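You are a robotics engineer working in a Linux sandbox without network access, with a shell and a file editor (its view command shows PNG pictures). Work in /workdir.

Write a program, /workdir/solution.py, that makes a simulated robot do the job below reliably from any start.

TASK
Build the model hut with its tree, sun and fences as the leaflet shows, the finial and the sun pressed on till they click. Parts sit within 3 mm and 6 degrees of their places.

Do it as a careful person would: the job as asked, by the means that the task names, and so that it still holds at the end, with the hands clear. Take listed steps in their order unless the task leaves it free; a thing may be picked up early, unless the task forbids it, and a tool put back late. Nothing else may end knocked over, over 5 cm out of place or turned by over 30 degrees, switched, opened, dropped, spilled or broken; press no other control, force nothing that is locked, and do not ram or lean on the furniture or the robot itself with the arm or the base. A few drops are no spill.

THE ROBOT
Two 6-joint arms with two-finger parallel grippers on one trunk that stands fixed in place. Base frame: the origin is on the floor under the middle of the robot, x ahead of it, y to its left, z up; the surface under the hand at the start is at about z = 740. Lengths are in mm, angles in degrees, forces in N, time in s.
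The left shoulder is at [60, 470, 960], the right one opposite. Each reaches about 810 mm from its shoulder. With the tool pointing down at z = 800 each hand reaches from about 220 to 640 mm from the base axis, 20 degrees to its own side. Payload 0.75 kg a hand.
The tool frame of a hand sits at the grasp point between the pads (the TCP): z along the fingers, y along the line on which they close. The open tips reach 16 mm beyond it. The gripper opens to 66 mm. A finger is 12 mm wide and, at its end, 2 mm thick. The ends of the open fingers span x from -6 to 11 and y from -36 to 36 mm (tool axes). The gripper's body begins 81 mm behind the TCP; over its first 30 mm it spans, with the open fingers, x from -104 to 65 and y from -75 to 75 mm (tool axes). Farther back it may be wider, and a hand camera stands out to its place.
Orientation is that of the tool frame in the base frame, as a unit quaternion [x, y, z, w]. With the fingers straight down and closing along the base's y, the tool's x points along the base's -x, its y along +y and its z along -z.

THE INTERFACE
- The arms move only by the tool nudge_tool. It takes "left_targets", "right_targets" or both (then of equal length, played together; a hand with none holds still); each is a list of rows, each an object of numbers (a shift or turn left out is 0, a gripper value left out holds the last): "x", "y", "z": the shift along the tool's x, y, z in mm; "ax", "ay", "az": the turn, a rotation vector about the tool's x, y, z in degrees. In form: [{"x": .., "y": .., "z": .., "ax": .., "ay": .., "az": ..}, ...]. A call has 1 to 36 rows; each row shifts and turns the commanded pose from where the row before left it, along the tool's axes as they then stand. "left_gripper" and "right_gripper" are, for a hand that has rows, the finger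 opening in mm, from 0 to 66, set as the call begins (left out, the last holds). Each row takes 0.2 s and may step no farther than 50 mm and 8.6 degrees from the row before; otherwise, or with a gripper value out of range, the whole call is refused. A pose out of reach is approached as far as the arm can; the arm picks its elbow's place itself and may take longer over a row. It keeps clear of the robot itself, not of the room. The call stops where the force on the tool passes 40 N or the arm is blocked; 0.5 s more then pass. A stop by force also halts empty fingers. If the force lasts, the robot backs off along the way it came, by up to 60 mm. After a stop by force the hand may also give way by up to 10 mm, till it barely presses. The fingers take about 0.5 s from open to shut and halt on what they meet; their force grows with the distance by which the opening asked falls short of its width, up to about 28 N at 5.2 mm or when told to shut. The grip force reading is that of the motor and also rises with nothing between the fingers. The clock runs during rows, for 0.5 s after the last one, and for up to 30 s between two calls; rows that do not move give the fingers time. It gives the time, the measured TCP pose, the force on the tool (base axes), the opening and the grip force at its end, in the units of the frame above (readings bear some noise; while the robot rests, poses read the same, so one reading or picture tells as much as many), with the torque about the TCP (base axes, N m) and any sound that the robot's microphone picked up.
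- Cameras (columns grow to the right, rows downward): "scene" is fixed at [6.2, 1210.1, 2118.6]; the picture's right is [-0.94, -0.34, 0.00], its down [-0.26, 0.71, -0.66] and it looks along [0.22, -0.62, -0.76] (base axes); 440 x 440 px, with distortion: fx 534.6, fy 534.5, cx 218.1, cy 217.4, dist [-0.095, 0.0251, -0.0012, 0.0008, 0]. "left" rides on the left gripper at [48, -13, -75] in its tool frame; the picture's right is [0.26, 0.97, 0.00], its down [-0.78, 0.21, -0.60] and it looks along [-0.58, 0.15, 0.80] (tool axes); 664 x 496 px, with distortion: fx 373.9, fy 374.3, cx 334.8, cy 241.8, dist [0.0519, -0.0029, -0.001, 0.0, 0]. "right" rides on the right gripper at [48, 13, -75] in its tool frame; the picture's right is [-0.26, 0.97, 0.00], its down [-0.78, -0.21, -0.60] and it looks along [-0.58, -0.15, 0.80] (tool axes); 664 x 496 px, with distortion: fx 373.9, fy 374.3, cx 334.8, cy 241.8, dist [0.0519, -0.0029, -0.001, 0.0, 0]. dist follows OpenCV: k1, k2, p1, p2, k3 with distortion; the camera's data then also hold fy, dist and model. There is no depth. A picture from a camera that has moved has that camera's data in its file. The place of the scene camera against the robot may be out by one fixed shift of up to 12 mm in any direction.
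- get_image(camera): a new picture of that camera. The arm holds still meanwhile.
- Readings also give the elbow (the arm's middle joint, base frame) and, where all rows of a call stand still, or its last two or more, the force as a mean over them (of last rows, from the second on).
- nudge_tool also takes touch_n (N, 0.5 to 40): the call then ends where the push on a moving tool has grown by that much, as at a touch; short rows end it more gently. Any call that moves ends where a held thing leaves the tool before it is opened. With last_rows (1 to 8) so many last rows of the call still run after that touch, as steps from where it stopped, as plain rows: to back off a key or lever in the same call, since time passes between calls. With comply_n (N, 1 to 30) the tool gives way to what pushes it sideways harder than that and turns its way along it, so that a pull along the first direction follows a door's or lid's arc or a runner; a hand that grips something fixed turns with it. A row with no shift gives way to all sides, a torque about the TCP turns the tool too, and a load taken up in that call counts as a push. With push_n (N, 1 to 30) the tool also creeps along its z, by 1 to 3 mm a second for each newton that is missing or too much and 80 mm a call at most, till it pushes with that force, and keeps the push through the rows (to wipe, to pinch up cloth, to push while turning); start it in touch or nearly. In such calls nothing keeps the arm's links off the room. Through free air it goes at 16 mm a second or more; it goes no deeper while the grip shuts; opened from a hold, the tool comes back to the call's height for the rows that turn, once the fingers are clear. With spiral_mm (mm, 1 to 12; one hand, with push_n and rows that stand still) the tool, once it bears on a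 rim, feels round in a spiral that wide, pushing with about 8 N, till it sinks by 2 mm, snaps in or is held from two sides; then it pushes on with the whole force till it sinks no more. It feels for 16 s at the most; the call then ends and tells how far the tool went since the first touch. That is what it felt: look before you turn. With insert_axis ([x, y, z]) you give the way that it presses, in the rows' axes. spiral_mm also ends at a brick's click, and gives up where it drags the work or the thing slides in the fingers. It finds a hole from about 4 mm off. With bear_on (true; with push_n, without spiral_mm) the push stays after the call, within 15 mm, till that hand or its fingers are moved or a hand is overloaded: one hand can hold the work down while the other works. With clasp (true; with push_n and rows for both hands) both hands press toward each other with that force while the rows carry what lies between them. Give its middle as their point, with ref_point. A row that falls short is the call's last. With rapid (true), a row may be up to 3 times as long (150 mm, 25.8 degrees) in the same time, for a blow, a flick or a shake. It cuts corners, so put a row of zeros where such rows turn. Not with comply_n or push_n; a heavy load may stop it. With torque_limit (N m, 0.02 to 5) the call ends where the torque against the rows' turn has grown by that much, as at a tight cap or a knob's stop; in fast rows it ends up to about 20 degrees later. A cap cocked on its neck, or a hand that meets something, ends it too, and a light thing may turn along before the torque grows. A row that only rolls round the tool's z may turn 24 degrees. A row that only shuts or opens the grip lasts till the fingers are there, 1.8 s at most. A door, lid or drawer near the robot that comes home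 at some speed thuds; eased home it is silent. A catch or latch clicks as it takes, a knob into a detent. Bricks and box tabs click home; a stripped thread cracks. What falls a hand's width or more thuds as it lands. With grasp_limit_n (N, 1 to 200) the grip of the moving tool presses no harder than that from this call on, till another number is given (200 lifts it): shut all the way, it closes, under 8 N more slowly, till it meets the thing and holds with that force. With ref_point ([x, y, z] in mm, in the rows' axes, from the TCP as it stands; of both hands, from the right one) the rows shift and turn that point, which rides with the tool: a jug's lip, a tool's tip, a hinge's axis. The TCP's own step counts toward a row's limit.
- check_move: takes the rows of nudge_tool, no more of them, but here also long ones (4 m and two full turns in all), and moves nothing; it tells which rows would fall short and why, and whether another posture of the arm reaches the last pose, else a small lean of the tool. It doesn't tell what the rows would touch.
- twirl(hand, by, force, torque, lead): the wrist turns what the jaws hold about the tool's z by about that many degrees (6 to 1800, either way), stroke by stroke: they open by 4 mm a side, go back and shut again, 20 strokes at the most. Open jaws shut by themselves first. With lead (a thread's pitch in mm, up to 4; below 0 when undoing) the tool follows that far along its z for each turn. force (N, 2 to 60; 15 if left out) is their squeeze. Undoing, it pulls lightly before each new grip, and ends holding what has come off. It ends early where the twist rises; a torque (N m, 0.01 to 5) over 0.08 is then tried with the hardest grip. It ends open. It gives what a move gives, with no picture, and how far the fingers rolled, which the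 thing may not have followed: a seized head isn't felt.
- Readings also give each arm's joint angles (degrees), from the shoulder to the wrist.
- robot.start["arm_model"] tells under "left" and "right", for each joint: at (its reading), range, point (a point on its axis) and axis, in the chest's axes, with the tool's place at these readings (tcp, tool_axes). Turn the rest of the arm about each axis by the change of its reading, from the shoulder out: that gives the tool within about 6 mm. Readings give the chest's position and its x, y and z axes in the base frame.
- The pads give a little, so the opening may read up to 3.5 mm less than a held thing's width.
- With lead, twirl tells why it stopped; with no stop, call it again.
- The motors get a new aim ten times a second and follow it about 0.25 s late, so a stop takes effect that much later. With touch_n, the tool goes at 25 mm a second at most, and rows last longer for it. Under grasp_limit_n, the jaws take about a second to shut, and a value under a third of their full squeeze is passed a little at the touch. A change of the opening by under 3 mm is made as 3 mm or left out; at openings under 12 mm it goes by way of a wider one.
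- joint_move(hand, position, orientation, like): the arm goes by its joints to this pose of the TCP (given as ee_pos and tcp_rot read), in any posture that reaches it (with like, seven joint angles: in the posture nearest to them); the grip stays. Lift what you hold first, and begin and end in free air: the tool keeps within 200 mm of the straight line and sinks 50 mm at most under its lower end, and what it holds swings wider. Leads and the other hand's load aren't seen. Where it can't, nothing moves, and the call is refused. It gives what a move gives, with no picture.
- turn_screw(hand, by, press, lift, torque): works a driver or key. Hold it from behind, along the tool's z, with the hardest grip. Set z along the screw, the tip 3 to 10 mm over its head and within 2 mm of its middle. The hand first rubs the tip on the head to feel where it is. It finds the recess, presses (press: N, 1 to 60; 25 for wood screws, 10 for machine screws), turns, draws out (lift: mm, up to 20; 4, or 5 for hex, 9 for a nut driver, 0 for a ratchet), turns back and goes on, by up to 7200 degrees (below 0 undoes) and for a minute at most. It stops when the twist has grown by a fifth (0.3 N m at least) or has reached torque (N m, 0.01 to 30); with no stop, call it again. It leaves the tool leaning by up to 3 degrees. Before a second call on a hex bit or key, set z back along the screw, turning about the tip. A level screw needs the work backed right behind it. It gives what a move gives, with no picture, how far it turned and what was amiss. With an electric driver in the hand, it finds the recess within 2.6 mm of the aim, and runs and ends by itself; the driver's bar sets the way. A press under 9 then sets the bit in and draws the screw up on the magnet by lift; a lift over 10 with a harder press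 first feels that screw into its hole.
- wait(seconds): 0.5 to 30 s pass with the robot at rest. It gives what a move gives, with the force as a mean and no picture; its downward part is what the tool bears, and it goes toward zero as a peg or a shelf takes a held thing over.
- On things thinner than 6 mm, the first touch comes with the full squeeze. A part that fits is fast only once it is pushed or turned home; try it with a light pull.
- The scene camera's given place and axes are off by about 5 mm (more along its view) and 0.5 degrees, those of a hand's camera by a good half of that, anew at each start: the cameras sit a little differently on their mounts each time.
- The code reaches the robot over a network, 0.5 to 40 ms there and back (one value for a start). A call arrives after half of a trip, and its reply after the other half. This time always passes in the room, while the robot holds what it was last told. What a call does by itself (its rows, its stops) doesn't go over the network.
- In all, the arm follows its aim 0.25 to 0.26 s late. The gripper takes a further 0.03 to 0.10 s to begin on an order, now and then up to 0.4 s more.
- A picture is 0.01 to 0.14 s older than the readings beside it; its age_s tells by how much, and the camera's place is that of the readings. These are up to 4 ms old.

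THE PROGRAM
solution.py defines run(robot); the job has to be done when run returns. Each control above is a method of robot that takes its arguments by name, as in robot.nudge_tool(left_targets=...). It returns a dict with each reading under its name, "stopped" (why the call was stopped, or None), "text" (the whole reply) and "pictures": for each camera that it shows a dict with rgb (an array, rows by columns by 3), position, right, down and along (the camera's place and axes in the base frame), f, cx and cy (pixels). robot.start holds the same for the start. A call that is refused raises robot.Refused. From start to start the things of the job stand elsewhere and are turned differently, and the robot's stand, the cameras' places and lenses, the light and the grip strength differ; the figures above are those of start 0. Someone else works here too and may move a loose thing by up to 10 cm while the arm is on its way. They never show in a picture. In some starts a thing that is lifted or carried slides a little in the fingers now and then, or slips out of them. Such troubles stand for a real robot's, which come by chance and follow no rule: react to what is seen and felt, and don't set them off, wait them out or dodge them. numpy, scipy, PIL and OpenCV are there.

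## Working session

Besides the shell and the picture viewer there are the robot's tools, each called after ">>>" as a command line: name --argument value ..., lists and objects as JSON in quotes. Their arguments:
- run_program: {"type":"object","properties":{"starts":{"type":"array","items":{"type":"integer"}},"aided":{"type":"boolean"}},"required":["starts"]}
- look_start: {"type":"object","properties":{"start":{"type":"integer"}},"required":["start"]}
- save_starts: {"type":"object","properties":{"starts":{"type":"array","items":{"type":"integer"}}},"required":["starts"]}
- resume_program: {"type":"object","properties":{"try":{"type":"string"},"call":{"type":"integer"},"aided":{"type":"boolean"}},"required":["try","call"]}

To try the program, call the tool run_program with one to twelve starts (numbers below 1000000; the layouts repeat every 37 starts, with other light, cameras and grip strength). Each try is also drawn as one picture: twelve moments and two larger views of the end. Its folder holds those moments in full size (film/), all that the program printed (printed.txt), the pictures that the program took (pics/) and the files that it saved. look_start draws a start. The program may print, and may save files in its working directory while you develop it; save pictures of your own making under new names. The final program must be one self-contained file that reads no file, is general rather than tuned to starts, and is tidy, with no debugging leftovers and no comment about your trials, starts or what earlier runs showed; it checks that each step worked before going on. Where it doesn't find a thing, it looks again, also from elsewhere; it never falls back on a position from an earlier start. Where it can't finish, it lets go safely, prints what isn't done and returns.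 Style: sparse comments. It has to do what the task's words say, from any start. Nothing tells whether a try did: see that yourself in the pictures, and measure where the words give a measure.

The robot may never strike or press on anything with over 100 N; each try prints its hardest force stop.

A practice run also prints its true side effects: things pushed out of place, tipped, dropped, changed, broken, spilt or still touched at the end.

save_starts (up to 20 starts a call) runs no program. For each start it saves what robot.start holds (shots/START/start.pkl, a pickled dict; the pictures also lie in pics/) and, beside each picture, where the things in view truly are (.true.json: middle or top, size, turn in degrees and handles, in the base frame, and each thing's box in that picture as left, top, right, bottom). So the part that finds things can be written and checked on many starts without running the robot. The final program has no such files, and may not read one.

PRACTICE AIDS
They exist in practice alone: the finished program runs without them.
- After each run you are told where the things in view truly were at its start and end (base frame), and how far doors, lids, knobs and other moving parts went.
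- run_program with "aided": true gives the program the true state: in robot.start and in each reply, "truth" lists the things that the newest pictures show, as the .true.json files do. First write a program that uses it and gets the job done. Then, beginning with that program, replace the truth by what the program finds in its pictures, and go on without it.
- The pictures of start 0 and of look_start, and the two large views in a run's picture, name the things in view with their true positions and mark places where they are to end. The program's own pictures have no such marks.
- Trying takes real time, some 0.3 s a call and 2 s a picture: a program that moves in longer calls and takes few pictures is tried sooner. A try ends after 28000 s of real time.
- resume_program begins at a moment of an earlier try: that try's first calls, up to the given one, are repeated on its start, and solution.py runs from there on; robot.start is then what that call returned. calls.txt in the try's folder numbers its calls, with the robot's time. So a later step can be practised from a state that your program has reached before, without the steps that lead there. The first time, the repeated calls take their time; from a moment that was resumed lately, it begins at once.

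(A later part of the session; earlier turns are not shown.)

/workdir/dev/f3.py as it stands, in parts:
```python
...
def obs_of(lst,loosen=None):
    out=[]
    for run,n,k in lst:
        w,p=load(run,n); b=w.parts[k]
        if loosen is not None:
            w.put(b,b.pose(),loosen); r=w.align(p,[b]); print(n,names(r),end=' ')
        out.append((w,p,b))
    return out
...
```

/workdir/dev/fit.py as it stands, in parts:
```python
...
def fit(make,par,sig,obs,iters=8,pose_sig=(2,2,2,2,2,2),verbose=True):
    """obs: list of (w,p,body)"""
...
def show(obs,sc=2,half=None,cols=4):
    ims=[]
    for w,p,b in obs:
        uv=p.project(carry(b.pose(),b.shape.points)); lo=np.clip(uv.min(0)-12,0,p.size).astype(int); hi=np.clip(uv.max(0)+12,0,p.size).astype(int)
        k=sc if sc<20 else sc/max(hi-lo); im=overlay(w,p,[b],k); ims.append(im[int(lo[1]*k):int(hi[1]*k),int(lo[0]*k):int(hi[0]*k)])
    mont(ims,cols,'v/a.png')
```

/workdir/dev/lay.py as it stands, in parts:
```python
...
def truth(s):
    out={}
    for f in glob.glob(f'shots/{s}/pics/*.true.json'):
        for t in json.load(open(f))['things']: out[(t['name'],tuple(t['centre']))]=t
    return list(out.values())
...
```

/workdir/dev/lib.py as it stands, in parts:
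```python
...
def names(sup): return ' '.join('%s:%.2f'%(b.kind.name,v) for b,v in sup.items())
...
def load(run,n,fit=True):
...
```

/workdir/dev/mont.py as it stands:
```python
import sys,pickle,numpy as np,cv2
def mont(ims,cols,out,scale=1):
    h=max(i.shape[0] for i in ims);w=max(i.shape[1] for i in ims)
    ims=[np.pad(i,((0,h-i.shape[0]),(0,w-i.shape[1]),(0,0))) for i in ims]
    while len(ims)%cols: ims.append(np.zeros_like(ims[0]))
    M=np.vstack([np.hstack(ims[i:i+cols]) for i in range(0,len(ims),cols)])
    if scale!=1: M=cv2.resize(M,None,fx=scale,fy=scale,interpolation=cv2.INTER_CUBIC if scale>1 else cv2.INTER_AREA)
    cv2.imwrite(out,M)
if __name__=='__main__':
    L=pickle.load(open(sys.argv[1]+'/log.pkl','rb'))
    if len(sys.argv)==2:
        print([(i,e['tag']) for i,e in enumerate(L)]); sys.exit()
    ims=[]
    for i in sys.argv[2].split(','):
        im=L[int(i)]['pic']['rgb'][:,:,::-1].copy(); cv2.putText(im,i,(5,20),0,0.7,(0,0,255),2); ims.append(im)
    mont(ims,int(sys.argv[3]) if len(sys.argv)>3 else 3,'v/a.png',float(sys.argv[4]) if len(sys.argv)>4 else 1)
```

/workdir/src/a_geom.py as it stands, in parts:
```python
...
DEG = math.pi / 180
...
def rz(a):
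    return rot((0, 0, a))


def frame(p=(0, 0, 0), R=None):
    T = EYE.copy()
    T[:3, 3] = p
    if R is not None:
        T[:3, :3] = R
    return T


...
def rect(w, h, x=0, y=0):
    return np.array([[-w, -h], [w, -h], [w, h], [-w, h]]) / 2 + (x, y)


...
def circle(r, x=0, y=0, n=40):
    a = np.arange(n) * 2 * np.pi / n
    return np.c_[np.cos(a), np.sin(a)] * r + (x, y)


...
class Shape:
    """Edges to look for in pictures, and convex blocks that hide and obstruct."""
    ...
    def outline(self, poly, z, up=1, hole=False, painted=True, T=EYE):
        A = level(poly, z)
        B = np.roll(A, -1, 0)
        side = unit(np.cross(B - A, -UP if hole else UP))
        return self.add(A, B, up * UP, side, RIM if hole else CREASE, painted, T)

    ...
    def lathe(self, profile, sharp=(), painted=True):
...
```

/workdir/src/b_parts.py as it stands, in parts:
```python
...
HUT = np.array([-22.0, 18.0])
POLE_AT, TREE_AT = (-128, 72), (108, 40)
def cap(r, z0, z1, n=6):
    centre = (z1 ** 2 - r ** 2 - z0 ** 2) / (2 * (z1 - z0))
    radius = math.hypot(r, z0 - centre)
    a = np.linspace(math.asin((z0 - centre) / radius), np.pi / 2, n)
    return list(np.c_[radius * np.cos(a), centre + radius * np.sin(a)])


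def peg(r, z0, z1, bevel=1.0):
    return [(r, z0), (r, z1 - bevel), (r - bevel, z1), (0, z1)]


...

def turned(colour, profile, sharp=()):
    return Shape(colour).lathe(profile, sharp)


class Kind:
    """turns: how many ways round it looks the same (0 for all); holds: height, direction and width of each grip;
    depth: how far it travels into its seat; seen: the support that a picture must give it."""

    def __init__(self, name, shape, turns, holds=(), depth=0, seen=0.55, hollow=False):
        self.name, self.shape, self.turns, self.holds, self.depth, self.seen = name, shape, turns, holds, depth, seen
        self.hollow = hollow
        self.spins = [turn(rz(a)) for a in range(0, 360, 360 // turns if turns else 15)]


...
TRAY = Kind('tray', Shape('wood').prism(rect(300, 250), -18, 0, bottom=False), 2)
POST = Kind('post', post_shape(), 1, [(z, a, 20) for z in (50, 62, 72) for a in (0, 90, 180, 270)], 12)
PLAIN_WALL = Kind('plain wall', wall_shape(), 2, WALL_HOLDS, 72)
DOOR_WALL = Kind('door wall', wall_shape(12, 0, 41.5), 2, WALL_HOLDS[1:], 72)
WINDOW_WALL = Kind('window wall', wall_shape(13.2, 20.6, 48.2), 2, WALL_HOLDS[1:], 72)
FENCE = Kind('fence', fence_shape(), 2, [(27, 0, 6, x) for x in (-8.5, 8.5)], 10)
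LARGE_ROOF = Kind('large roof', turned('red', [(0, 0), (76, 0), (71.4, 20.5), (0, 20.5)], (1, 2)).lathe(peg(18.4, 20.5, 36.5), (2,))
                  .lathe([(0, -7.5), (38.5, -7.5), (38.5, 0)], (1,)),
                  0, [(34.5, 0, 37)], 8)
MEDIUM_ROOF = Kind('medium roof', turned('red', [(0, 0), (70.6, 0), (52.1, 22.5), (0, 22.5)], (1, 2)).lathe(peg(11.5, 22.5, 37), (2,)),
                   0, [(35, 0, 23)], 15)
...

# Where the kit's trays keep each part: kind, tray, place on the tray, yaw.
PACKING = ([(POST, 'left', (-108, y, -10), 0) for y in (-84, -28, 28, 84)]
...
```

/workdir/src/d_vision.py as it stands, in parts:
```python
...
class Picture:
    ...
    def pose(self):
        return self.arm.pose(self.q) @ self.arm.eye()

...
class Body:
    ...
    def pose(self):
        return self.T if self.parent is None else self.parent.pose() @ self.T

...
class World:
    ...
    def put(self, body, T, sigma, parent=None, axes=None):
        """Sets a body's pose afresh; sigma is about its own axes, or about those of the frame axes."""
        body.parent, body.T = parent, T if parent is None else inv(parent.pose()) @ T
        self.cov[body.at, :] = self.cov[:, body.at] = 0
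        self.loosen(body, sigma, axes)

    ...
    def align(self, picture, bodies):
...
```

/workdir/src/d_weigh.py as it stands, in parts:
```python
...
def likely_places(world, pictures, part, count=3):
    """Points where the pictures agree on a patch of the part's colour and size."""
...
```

```bash
cd /workdir && cat > dev/f4.py <<'E'
from f3 import *
R='011_start8'; P='010_start8'
def oval(a,b,c,z0,z1,n=14):
    t=np.linspace(math.asin(max(-.999,(z0-c)/b)),math.asin(min(.999,(z1-c)/b)),n); return list(np.c_[a*np.cos(t),c+b*np.sin(t)])
if __name__=='__main__':
  o=obs_of([(R,15,13),(R,16,13),(R,13,13),(R,12,13),(R,17,13)])
  mk=lambda r,r2,h,k,t,q,e: turned('red',[(0,0),(r-.5,0),(r,e),(r2,h),(0,h)],(1,3)).lathe(peg(k,h,t),(2,)).outline(circle(q),0,-1,hole=True)
  fit(mk,dict(r=70.6,r2=52.1,h=22.5,k=11.5,t=37,q=19.3,e=.8),dict(r=.05,t=.2),o)
  o2=obs_of([(R,22,14),(R,23,14),(R,20,14),(R,19,14),(R,24,14)])
  zs=[0,1,5,10,14,17,19.5]; rs=[51,51.6,47,39,30,21,10]
  mk=lambda q,k,t,**r: turned('red',[(0,0)]+[(r['r%d'%i],z) for i,z in enumerate(zs)]+[(0,21)],(1,)).lathe(peg(k,20,t),(2,)).outline(circle(q),0,-1,hole=True)
  fit(mk,dict(q=12.4,k=6.1,t=35,**{'r%d'%i:r for i,r in enumerate(rs)}),dict(r1=.05,r0=.1,t=.2,r2=2,r3=2,r4=2,r5=3,r6=3),o2,iters=12)
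  o3=obs_of([(R,29,15),(R,30,15),(R,26,15),(R,27,15),(R,28,15)])
  mk=lambda r,h,t,q,b: turned('cream',[(0,0),(r-b,0),(r,b),(r,h)]+oval(r,t-h,h,h,t,8)[1:],(2,)).outline(circle(q),0,-1,hole=True)
  fit(mk,dict(r=12,h=14,t=26,q=6.6,b=.6),dict(r=.05,h=2,t=2),o3)
  o4=obs_of([(R,37,16),(R,34,16),(R,35,16),(R,33,16),(R,38,16)])
  mk=lambda r,h,k,t: turned('brown',[(0,0),(r-.6,0),(r,.6),(r,h),(0,h)],(3,)).lathe(peg(k,h,t),painted=False)
  fit(mk,dict(r=9,h=74,k=5,t=111),dict(t=.05,h=2),o4)
  o5=obs_of([(R,40,17),(R,39,17),(R,33,17),(R,32,17)])
  mk=lambda a,b,c,q: turned('leaf',[(0,0)]+oval(a,b,c,0,22)+[(0,22)]).outline(circle(q),22,hole=True)
  fit(mk,dict(a=28,b=12,c=11,q=5.4),dict(a=.1,b=2,c=2),o5,pose_sig=(2,2,.2,.3,.3,.1),iters=12)
  show(o[:2]+o2[:2]+o3[:4]+o4[:1]+o5[:3],380,cols=5)
E
python dev/f4.py
```

```text
r=70.59(0.05) r2=52.38(0.08) h=22.83(0.08) k=11.66(0.03) t=37.14(0.12) q=18.57(0.07) e=1.32(0.14)
res [0.22 0.13 0.22 0.29 0.23]
q=12.44(0.07) k=6.19(0.03) t=34.89(0.16) r0=51.26(0.06) r1=51.53(0.05) r2=47.13(0.34) r3=40.47(0.30) r4=32.30(0.34) r5=23.03(0.43) r6=10.00(3.00)
res [0.13 0.15 0.18 0.16 0.19]
r=12.03(0.04) h=11.02(0.39) t=24.00(0.32) q=6.70(0.07) b=0.40(0.15)
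res [0.18 0.38 0.42 0.38 0.35]
r=8.93(0.04) h=74.26(0.15) k=4.99(0.03) t=111.00(0.05)
res [0.2  0.2  0.2  0.24 0.2 ]
a=27.84(0.05) b=28.25(0.44) c=12.38(0.16) q=5.33(0.04)
res [0.37 0.21 0.25 0.52]
```

View /workdir/v/a.png

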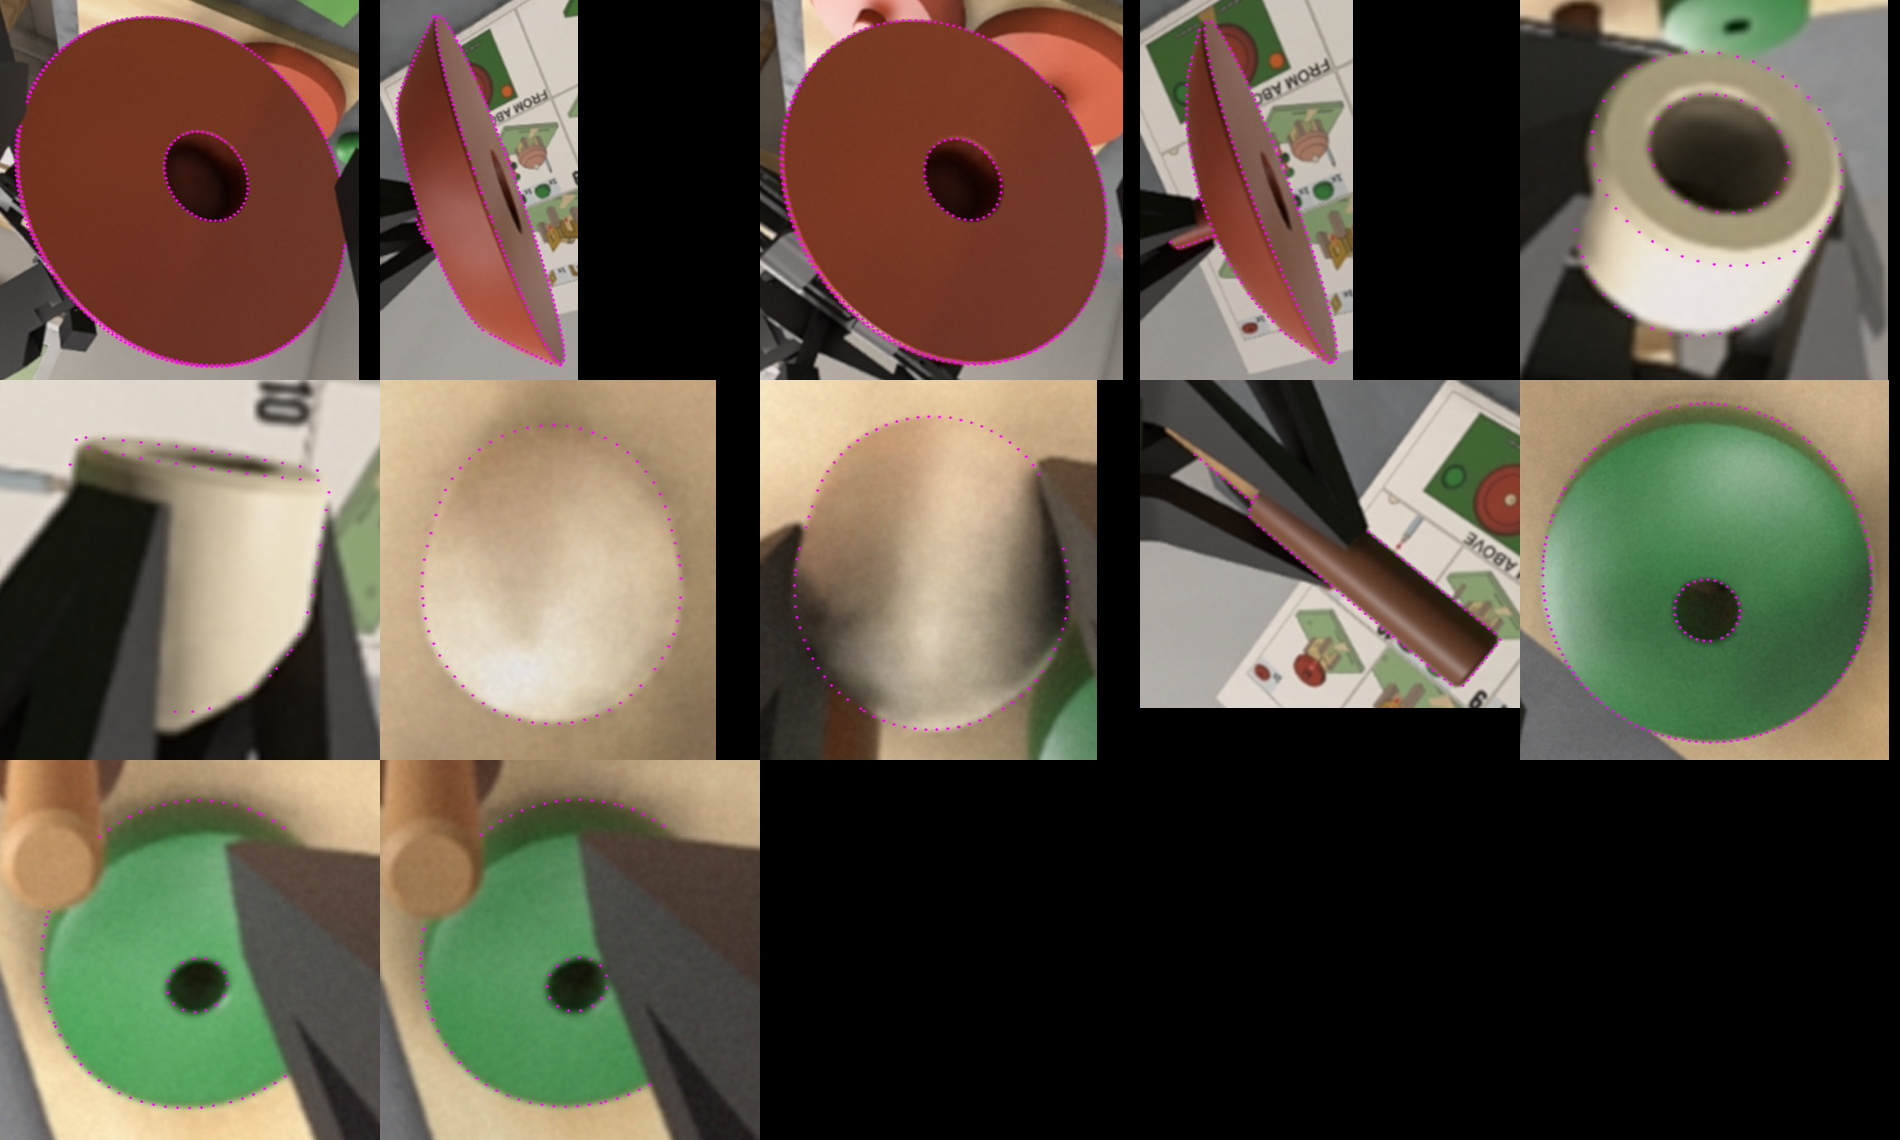

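```bash
cd /workdir && cat > dev/f5.py <<'E'
from f4 import *
o3=obs_of([(R,29,15),(R,30,15),(R,26,15),(R,27,15),(R,28,15)])
mk=lambda r,h,t,q,b,r0,r1,h1: turned('cream',[(0,0),(r0,0),(r,b),(r,h),(r1,h1),(0,t)],(1,)).outline(circle(q),0,-1,hole=True)
fit(mk,dict(r=12,h=16,t=26,q=6.6,b=3,r0=11,r1=8,h1=22),dict(r=.05,h=2,t=2,b=2),o3,iters=12)
o5=obs_of([(R,40,17),(R,39,17),(R,33,17),(R,32,17),(R,26,17)])
mk=lambda a,b,c,q: turned('leaf',[(0,0)]+oval(a,b,c,0,22,7)+[(0,22)],(1,7)).outline(circle(q),22,hole=True)
fit(mk,dict(a=28,b=28,c=11,q=5.4),dict(a=.1,b=4,c=2),o5,pose_sig=(2,2,.2,.3,.3,.1),iters=12)
def multi(run,ns,k,shape,T,sig):
    o=[]
    for n in ns:
        w,p=load(run,n); b=w.parts[k]; b.shape=shape; w.cov[:]=0; w.put(b,T,sig); r=w.align(p,[b]); print(n,names(r),b.pose()[:3,3]); o.append((w,p,b))
    return o
mk=lambda a,b,c: turned('leaf',[(0,0)]+oval(a,b,c,0,c+b,12),(1,))
o6=multi(P,(15,16,17),18,mk(21,21,6),frame((597.5,-341,740)),(3,3,.2,.1,.1,0))
fit(mk,dict(a=21,b=21,c=6),dict(a=.5,b=1,c=1),o6,pose_sig=(.7,.7,.2,.1,.1,.1))
w,p=load(P,13); S=w.trays['left'].pose()
print(S[:3,3],w.parts[11].pose()[:3,3] if w.parts[11].T is not None else None)
ims=[load(P,n) for n in (12,13,14)]
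print(likely_places(ims[-1][0],[p for w,p in ims],ims[-1][0].parts[11],2))
pl=likely_places(ims[-1][0],[p for w,p in ims],ims[-1][0].parts[11],1)[0][1]
mk=lambda a,c: turned('orange',[(0,0)]+oval(a,a,c,0,c+a,14),(1,))
o7=multi(P,(12,13,14),11,mk(18,14.2),frame((*pl[:2],758)),(5,5,.2,.1,.1,0))
fit(mk,dict(a=18,c=14.2),dict(a=.5,c=1),o7,pose_sig=(.7,.7,.2,.1,.1,.1))
o8=obs_of([(P,n,10) for n in range(40,47)])
mk=lambda r,h,k,t: turned('blue',[(0,0),(r-.6,0),(r,.6),(r,h),(0,h)],(3,)).lathe(peg(k,h,t),painted=False)
fit(mk,dict(r=6,h=138,k=3.2,t=150),dict(t=2,h=2),o8)
show(o3[:3]+o5[:2]+o6[:2]+o7[:2]+o8[:6],380,cols=5)
E
python dev/f5.py
```

```text
r=12.01(0.04) h=13.90(0.23) t=27.09(0.42) q=6.66(0.09) b=0.90(0.22) r0=10.76(0.13) r1=7.59(0.30) h1=22.01(0.47)
res [0.27 0.17 0.15 0.28 0.16]
a=27.60(0.04) b=30.85(0.43) c=14.01(0.10) q=5.34(0.05)
res [0.28 0.18 0.16 0.29 0.31]
15 small crown:0.59 [ 598.81 -342.07  740.15]
16 small crown:0.42 [ 596.87 -339.72  740.05]
17 small crown:0.47 [ 597.37 -342.59  740.15]
a=21.38(0.07) b=22.01(0.32) c=6.47(0.41)
res [0.38 0.33 0.27]
[407.72 295.03 758.  ] [396. 260. 752.]
[(np.float32(0.46911776), array([400. , 260. , 756.1]))]
12 sun:0.53 [399.67 258.26 757.99]
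13 sun:0.37 [398.75 260.11 757.96]
14 sun:0.37 [400.9  260.23 757.98]
a=16.94(0.05) c=13.30(0.34)
res [0.27 0.2  0.26]
r=5.96(0.03) h=138.99(0.61) k=3.48(0.02) t=151.00(0.62)
res [0.14 0.21 0.1  0.11 0.15 0.21 0.17]
```

View /workdir/v/a.png

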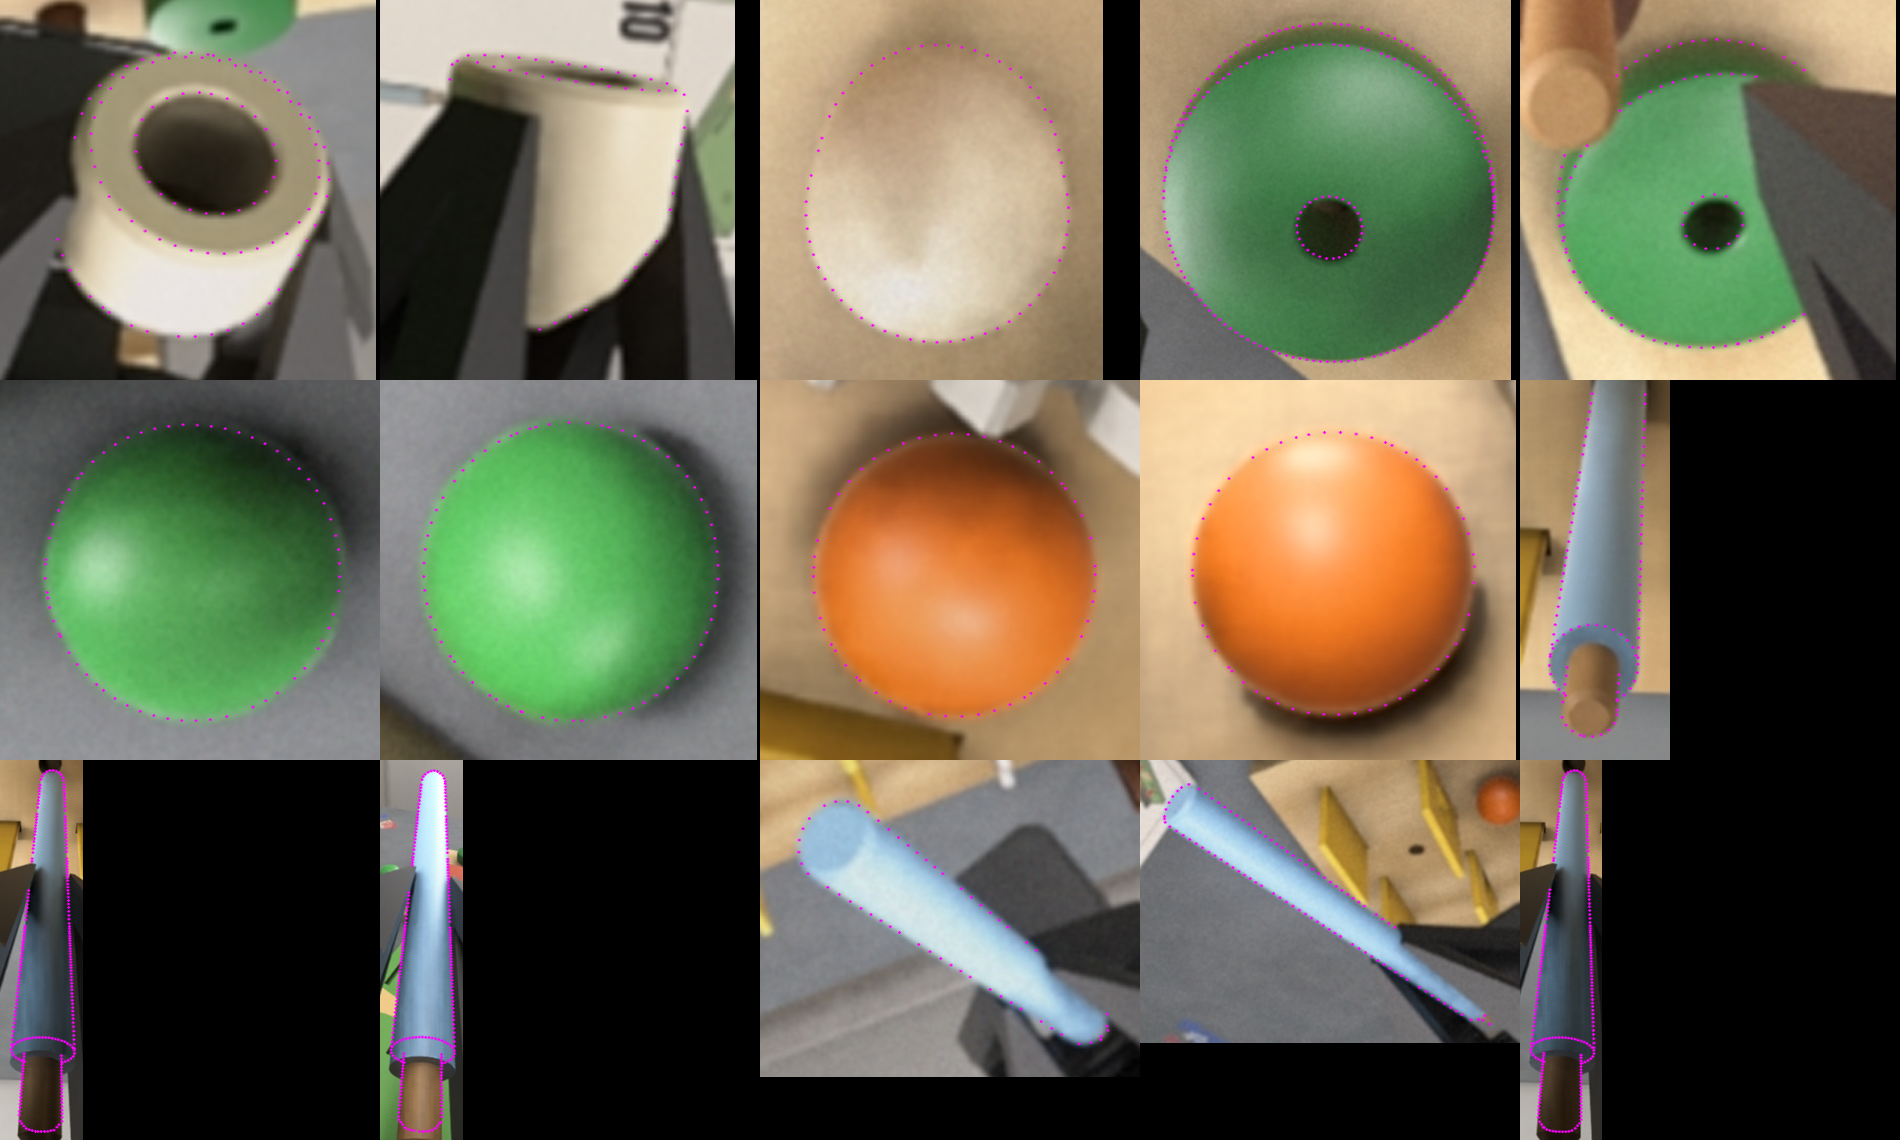

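```bash
cd /workdir && ls runs/011_start8 runs/011_start8/pics | head -30; grep -rl "sun" runs/*/ --include=*.json --include=*.txt | head; grep -h -o '"name": "[^"]*"' -r shots runs --include=*.true.json | sort | uniq -c
```

```text
runs/011_start8:
calls.txt
dbg
film
film.png
log.txt
pics
printed.txt
solution.py

runs/011_start8/pics:
000_left.json
000_left.png
000_right.json
000_right.png
000_scene.json
000_scene.png
004_left.json
004_left.png
006_left.json
006_left.png
009_left.json
009_left.png
011_left.json
011_left.png
014_left.json
014_left.png
016_left.json
016_left.png
020_right.json
runs/010_start8/log.txt
    108 "name": "door wall"
    444 "name": "grooved corner post"
    111 "name": "large roof tier"
    108 "name": "large tree crown"
    111 "name": "medium roof tier"
    111 "name": "model lawn"
    222 "name": "picket fence"
    219 "name": "plain wall"
    111 "name": "small roof tier"
      9 "name": "small tree crown"
    111 "name": "tree trunk"
    111 "name": "window wall"
```

```bash
cd /workdir && python - <<'E'
s=open('src/b_parts.py').read()
a=s.index("MEDIUM_ROOF = Kind"); b=s.index("# Where the kit's trays")
s=s[:a]+'''MEDIUM_ROOF = Kind('medium roof', turned('red', [(0, 0), (70.1, 0), (70.6, 1.3), (52.4, 22.8), (0, 22.8)], (1, 3), 18.7)
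                   .lathe(peg(11.65, 22.8, 37.1), (2,)), 0, [(35, 0, 23)])
SMALL_ROOF = Kind('small roof', turned('red', [(0, 0), (51.2, 0), (51.5, 1), (47.1, 5), (40.5, 10), (32.3, 14), (23, 17), (10, 19.5), (0, 20)], (1,), 12.4)
                  .lathe(peg(6.2, 19.5, 34.9), (2,)), 0, [(33, 0, 12)])
FINIAL = Kind('finial', turned('cream', [(0, 0), (10.8, 0), (12, 0.9), (12, 13.9), (7.6, 22), (0, 27)], (1,), 6.7),
              0, [(12, 0, 24)], hollow=True)
POLE = Kind('pole', turned('blue', [(0, 0), (5.4, 0), (6, 0.6), (6, 139), (0, 139)], (3,)).lathe(peg(3.5, 139, 151), painted=False),
            0, [(70, 0, 12), (95, 0, 12), (120, 0, 12)])
TRUNK = Kind('trunk', turned('brown', [(0, 0), (8.4, 0), (9, 0.6), (9, 74.2), (0, 74.2)], (3,)).lathe(peg(5, 74.2, 111), painted=False),
             0, [(55, 0, 18), (65, 0, 18)])
LARGE_CROWN = Kind('large crown', turned('leaf', [(0, 0), (24.6, 0), (26.4, 5), (27.4, 10), (27.6, 14), (27.3, 18), (26.6, 22), (0, 22)], (1, 6), 5.4)
                   .outline(circle(5.35), 22, hole=True), 0, [(14, 0, 55)])
SMALL_CROWN = Kind('small crown', turned('leaf', [(0, 0)] + cap(20.2, 0, 27.3, 12), (1,), 5.4), 0, [(12, 0, 41)], hollow=True)
SUN = Kind('sun', turned('orange', [(0, 0)] + cap(10.5, 0, 30.3, 14), (1,), 3.9), 0, [(13.3, 0, 34)], hollow=True)

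'''+s[b:]
s=s.replace('''def turned(colour, profile, sharp=()):
    return Shape(colour).lathe(profile, sharp)''','''def turned(colour, profile, sharp=(), bore=0):
    shape = Shape(colour).lathe(profile, sharp)
    return shape.outline(circle(bore), 0, -1, hole=True) if bore else shape''')
s=s.replace('''    """turns: how many ways round it looks the same (0 for all); holds: height, direction and width of each grip;
    depth: how far it travels into its seat; seen: the support that a picture must give it."""

    def __init__(self, name, shape, turns, holds=(), depth=0, seen=0.55, hollow=False):
        self.name, self.shape, self.turns, self.holds, self.depth, self.seen = name, shape, turns, holds, depth, seen
        self.hollow = hollow''','''    """turns: how many ways round it looks the same (0 for all); holds: height, direction and width of each grip;
    seen: the support that a picture must give it; hollow: only its hole tells which way up it lies."""

    def __init__(self, name, shape, turns, holds=(), seen=0.55, hollow=False):
        self.name, self.shape, self.turns, self.holds, self.seen, self.hollow = name, shape, turns, holds, seen, hollow''')
s=s.replace("(0, 90, 180, 270)], 12)","(0, 90, 180, 270)])").replace("WALL_HOLDS, 72)","WALL_HOLDS)").replace("WALL_HOLDS[1:], 72)","WALL_HOLDS[1:])").replace("(-8.5, 8.5)], 10)","(-8.5, 8.5)])").replace("[(34.5, 0, 37)], 8)","[(34.5, 0, 37)])")
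open('src/b_parts.py','w').write(s)
E
cat > dev/r2.py <<'E'
from lib import *
from lay import truth
import lib
for k in ('frame','rz','carry','rect','circle','inv'): globals()[k]=getattr(lib,k)
SE=[(HUT+(42*a,42*b),'L',(0,90)) for a in(-1,1) for b in(-1,1)]+[(HUT+(0,42),'L',(0,)),(HUT+(0,-42),'L',(0,)),(HUT+(42,0),'L',(90,)),(HUT+(-42,0),'L',(90,)),((-78,-80),'L',(0,)),((34,-80),'L',(0,)),(POLE_AT,'L',None),(HUT,'R',None),(TREE_AT,'R',None)]
def leans(x,y,yaw):
    out=[]
    for p,arm,dirs in SE:
        c,s=np.cos(yaw*DEG),np.sin(yaw*DEG); dx=x+c*p[0]-s*p[1]-60; dy=y+s*p[0]+c*p[1]-(470 if arm=='L' else -470)
        r=np.hypot(dx,dy); b=np.arctan2(dy,dx)-yaw*DEG
        eff=1 if dirs is None else np.max([np.abs(np.cos(b-d*DEG)) for d in dirs],0)
        side2=r*r*(1-eff**2); need=r*eff-np.sqrt(np.maximum(555**2-side2,0))
        out.append(np.where(side2>555**2,90,np.degrees(np.arcsin(np.clip(need/200,0,1)))))
    return np.array(out)
def layout(s):
    T=truth(s); g=lambda n:[t for t in T if n in t['name']]; l=g('lawn')[0]
    d=(g('door') or g('window'))[0]; TL=frame(d['centre'],rz(d['yaw']+90))@frame((-30,-55 if 'door' in d['name'] else 55,0))
    lr=g('large roof')[0]; TR=frame(lr['centre'],rz(lr['yaw']+90))@frame((-74.6,-46.6,0))
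    return l['centre'][0],l['centre'][1],l['yaw'],TL,TR
rim=np.vstack([np.linspace(a,b,12) for a,b in zip(rect(300,200),np.roll(rect(300,200),1,0))])
def room(x,y,yaw,TL,TR):
    c,s=np.cos(yaw*DEG)[:,None],np.sin(yaw*DEG)[:,None]; P=np.stack([x[:,None]+c*rim[:,0]-s*rim[:,1],y[:,None]+s*rim[:,0]+c*rim[:,1]],2)
    return np.min([(np.abs((P-T[:2,3])@T[:2,:2])-(150,125)).max(2).min(1) for T in (TL,TR)]+[P[...,0].min(1)-220],0)
if __name__=='__main__':
  for s in range(37):
    x,y,yaw,TL,TR=layout(s); L=leans(np.array([x]),np.array([y]),np.array([yaw]))[:,0]; line='%2d (%d,%d,%4d) trays %d,%d %d,%d'%(s,x,y,yaw,*TL[:2,3],*TR[:2,3])
    f=lambda L:'P%2d W%2d F%2d p%2d R%2d T%2d'%(L[:4].max(),L[4:8].max(),L[8:10].max(),*L[10:])
    line+=' | '+f(L)
    for mx in (0,40):
        X,Y,A=np.mgrid[340:520:10,-100:200:10,-mx:mx+1:10].reshape(3,-1).astype(float); ok=room(X,Y,A+yaw,TL,TR)>10
        L=leans(X,Y,A+yaw); c=((L/25)**4).sum(0)+np.hypot(X-x,Y-y)/150+np.abs(A)/60+1e6*~ok; k=c.argmin(); line+=' | (%4d,%3d,%3d) %s'%(X[k]-x,Y[k]-y,A[k],f(L[:,k]))
    print(line)
E
python dev/r2.py
```

```text
 0 (465,174,   0) trays 462,446 455,-193 | P 0 W 0 F 8 p 0 R90 T90 | ( -75,-124,  0) P 3 W 0 F37 p 0 R18 T51 | ( -75,-124,  0) P 3 W 0 F37 p 0 R18 T51
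 1 (521,-7, -88) trays 496,293 510,-362 | P90 W90 F32 p22 R39 T18 | (-181,  7,  0) P14 W11 F 0 p 0 R 5 T 0 | (-181,  7,  0) P14 W11 F 0 p 0 R 5 T 0
 2 (458,32,  35) trays 458,362 458,-317 | P18 W90 F90 p 0 R20 T90 | ( -38,-42,  0) P20 W90 F90 p 0 R 3 T46 | ( -68,  8,-40) P 7 W 0 F37 p 0 R17 T45
 3 (461,76,  -1) trays 449,383 472,-242 | P15 W 4 F45 p 0 R38 T90 | ( -71,-26,  0) P 3 W 0 F36 p 0 R19 T50 | ( -51, -6,-40) P 0 W 0 F 7 p 0 R33 T37
 4 (514,46, -89) trays 499,360 509,-295 | P67 W66 F14 p13 R53 T25 | (-164,-26,  0) P10 W 3 F 0 p 0 R12 T 0 | (-164,-26,  0) P10 W 3 F 0 p 0 R12 T 0
 5 (538,78, -91) trays 498,418 509,-229 | P54 W90 F10 p16 R90 T37 | (-198,-18,  0) P 0 W 0 F 0 p 0 R21 T 0 | (-198,-18,  0) P 0 W 0 F 0 p 0 R21 T 0
 6 (431,132,  96) trays 446,446 459,-195 | P 4 W 0 F24 p 3 R38 T90 | ( -81,-32,  0) P 0 W 0 F 8 p 0 R16 T52 | ( -21, -2, 40) P 0 W 0 F 4 p19 R35 T42
 7 (521,17, -93) trays 461,386 464,-287 | P90 W90 F24 p22 R46 T19 | (-171,  3,  0) P12 W 3 F 0 p 0 R12 T 0 | (-171,  3,  0) P12 W 3 F 0 p 0 R12 T 0
 8 (430,-12,  80) trays 410,295 409,-345 | P65 W45 F90 p30 R 1 T34 | ( -70,  2,  0) P30 W26 F68 p21 R 0 T24 | ( -90, 12, 10) P20 W33 F38 p22 R 0 T20
 9 (457,85, -86) trays 406,408 417,-232 | P23 W11 F 0 p 0 R51 T22 | (-107,-15,  0) P 0 W 0 F 0 p 0 R25 T 0 | (-107,-15,  0) P 0 W 0 F 0 p 0 R25 T 0
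10 (490,72, -89) trays 455,410 461,-222 | P39 W33 F 0 p 3 R55 T25 | (-150, -2,  0) P 0 W 0 F 0 p 0 R23 T 0 | (-150, -2,  0) P 0 W 0 F 0 p 0 R23 T 0
11 (455,115,  -8) trays 460,419 464,-217 | P 2 W 0 F19 p 0 R52 T90 | ( -55,-75,  0) P 9 W 0 F36 p 0 R19 T46 | ( -55,-75,  0) P 9 W 0 F36 p 0 R19 T46
12 (469,1, -78) trays 444,371 460,-326 | P45 W90 F20 p 1 R28 T13 | (-109, 19,  0) P 9 W 8 F 0 p 0 R13 T 0 | (-109, 19,  0) P 9 W 8 F 0 p 0 R13 T 0
13 (460,46,-160) trays 449,362 453,-317 | P38 W90 F 0 p48 R32 T 0 | ( -50, 24,  0) P18 W90 F 0 p28 R28 T 0 | ( -70, 44,-20) P14 W 3 F 0 p26 R27 T 2
14 (441,-11,  -3) trays 459,333 463,-300 | P39 W34 F90 p 0 R12 T44 | ( -51, 51,  0) P 6 W 0 F40 p 0 R16 T46 | ( -31, 31,-20) P15 W17 F32 p 0 R17 T35
15 (528,95,  92) trays 440,422 474,-212 | P53 W41 F90 p26 R48 T90 | (-188,-15,  0) P 0 W 0 F12 p 2 R 9 T45 | (-188,-15,  0) P 0 W 0 F12 p 2 R 9 T45
16 (463,-2, 162) trays 452,350 459,-295 | P74 W90 F32 p90 R15 T 0 | ( -53, 72,  0) P22 W29 F 3 p38 R22 T 8 | ( -73, 92, 20) P13 W 4 F 0 p25 R27 T 2
17 (478,56, -85) trays 448,441 459,-245 | P40 W30 F 4 p 0 R46 T21 | (-128, -6,  0) P 1 W 0 F 0 p 0 R20 T 0 | (-128, -6,  0) P 1 W 0 F 0 p 0 R20 T 0
18 (448,74,-167) trays 455,405 450,-221 | P31 W51 F 0 p41 R36 T 2 | ( -48,  6,  0) P15 W18 F 0 p27 R28 T 0 | ( -58, 16,-10) P13 W 4 F 0 p25 R27 T 1
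19 (465,-17,  -6) trays 461,382 459,-295 | P59 W42 F90 p 0 R15 T49 | ( -75, 57,  0) P 7 W 0 F35 p 0 R17 T44 | ( -55, 37,-20) P14 W21 F30 p 0 R17 T34
20 (489,28, -93) trays 457,362 471,-300 | P59 W65 F11 p12 R40 T14 | (-139, -8,  0) P12 W 3 F 0 p 0 R12 T 0 | (-139, -8,  0) P12 W 3 F 0 p 0 R12 T 0
21 (458,103,  10) trays 450,407 467,-181 | P 6 W 0 F46 p 0 R44 T90 | ( -58,-23,  0) P 0 W 0 F35 p 0 R27 T77 | ( -68,-43,-10) P 0 W 0 F31 p 0 R21 T55
22 (496,139, -97) trays 460,445 470,-179 | P18 W29 F 0 p 2 R90 T38 | (-146,-19,  0) P 0 W 0 F 0 p 0 R40 T 5 | (-156,-19, 10) P 0 W 0 F 0 p 0 R39 T 8
23 (399,65, -92) trays 409,385 423,-234 | P12 W 0 F 0 p 0 R32 T 3 | ( -59, -5,  0) P 0 W 0 F 0 p 0 R21 T 0 | ( -59, -5,  0) P 0 W 0 F 0 p 0 R21 T 0
24 (509,74,-148) trays 497,415 519,-235 | P40 W90 F 0 p51 R56 T10 | ( -89,-14,  0) P18 W90 F 0 p27 R29 T 0 | (-119, 16,-30) P13 W 4 F 0 p25 R27 T 2
25 (450,51, 160) trays 454,356 459,-291 | P37 W90 F18 p55 R25 T 9 | ( -40, 29,  0) P18 W26 F 3 p35 R25 T12 | ( -60, 39, 20) P14 W 3 F 0 p26 R27 T 2
26 (463,160, -12) trays 441,536 460,-121 | P 0 W 0 F 7 p 0 R90 T90 | ( -63,-10,  0) P 0 W 0 F 0 p 0 R54 T90 | ( -73,-40, 10) P 0 W 0 F 3 p 0 R39 T90
27 (451,94,   6) trays 446,438 465,-201 | P 7 W 0 F41 p 0 R40 T90 | ( -61,-34,  0) P 0 W 0 F41 p 0 R20 T58 | ( -61,-44,-10) P 4 W 0 F32 p 0 R19 T49
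28 (521,129, -91) trays 458,496 457,-172 | P29 W43 F 0 p 6 R90 T46 | (-181, -9,  0) P 0 W 0 F 0 p 0 R38 T 6 | (-181, -9,  0) P 0 W 0 F 0 p 0 R38 T 6
29 (459,95,-163) trays 460,449 457,-203 | P27 W47 F 0 p37 R45 T 8 | ( -49, -5,  0) P14 W19 F 0 p25 R33 T 0 | ( -69, -5,-20) P15 W 3 F 0 p26 R26 T 4
30 (449,128,  78) trays 398,467 416,-202 | P 5 W 0 F59 p 0 R41 T90 | ( -79,-28,  0) P 0 W 0 F19 p 0 R19 T71 | ( -99,-28, 20) P 0 W 0 F 8 p 1 R16 T51
31 (452,33,-173) trays 451,372 464,-235 | P51 W90 F 8 p56 R25 T 0 | ( -52, 47,  0) P17 W14 F 0 p29 R27 T 0 | ( -62, 57,-10) P15 W 3 F 0 p26 R26 T 4
32 (438,-41, -83) trays 451,288 459,-345 | P54 W90 F24 p 5 R12 T 0 | ( -78, 31,  0) P19 W30 F 4 p 0 R 6 T 0 | ( -98, 21,-10) P22 W20 F 0 p 0 R 0 T 0
33 (473,4, -92) trays 452,370 459,-295 | P78 W56 F15 p11 R30 T 6 | (-123, 16,  0) P12 W 3 F 0 p 0 R12 T 0 | (-123, 16,  0) P12 W 3 F 0 p 0 R12 T 0
34 (479,136, -92) trays 401,491 414,-170 | P14 W10 F 0 p 0 R90 T36 | (-139,-16,  0) P 0 W 0 F 0 p 0 R38 T 5 | (-139,-16,  0) P 0 W 0 F 0 p 0 R38 T 5
35 (519,162, -94) trays 455,510 458,-150 | P20 W37 F 0 p 4 R90 T53 | (-169,-12,  0) P 0 W 0 F 0 p 0 R51 T13 | (-169,-12,  0) P 0 W 0 F 0 p 0 R51 T13
36 (451,-69, -83) trays 438,273 460,-381 | P90 W90 F35 p13 R 9 T 0 | (-101, 39,  0) P22 W66 F 8 p 0 R 0 T 0 | (-111, 49,-10) P22 W20 F 0 p 0 R 0 T 0
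```

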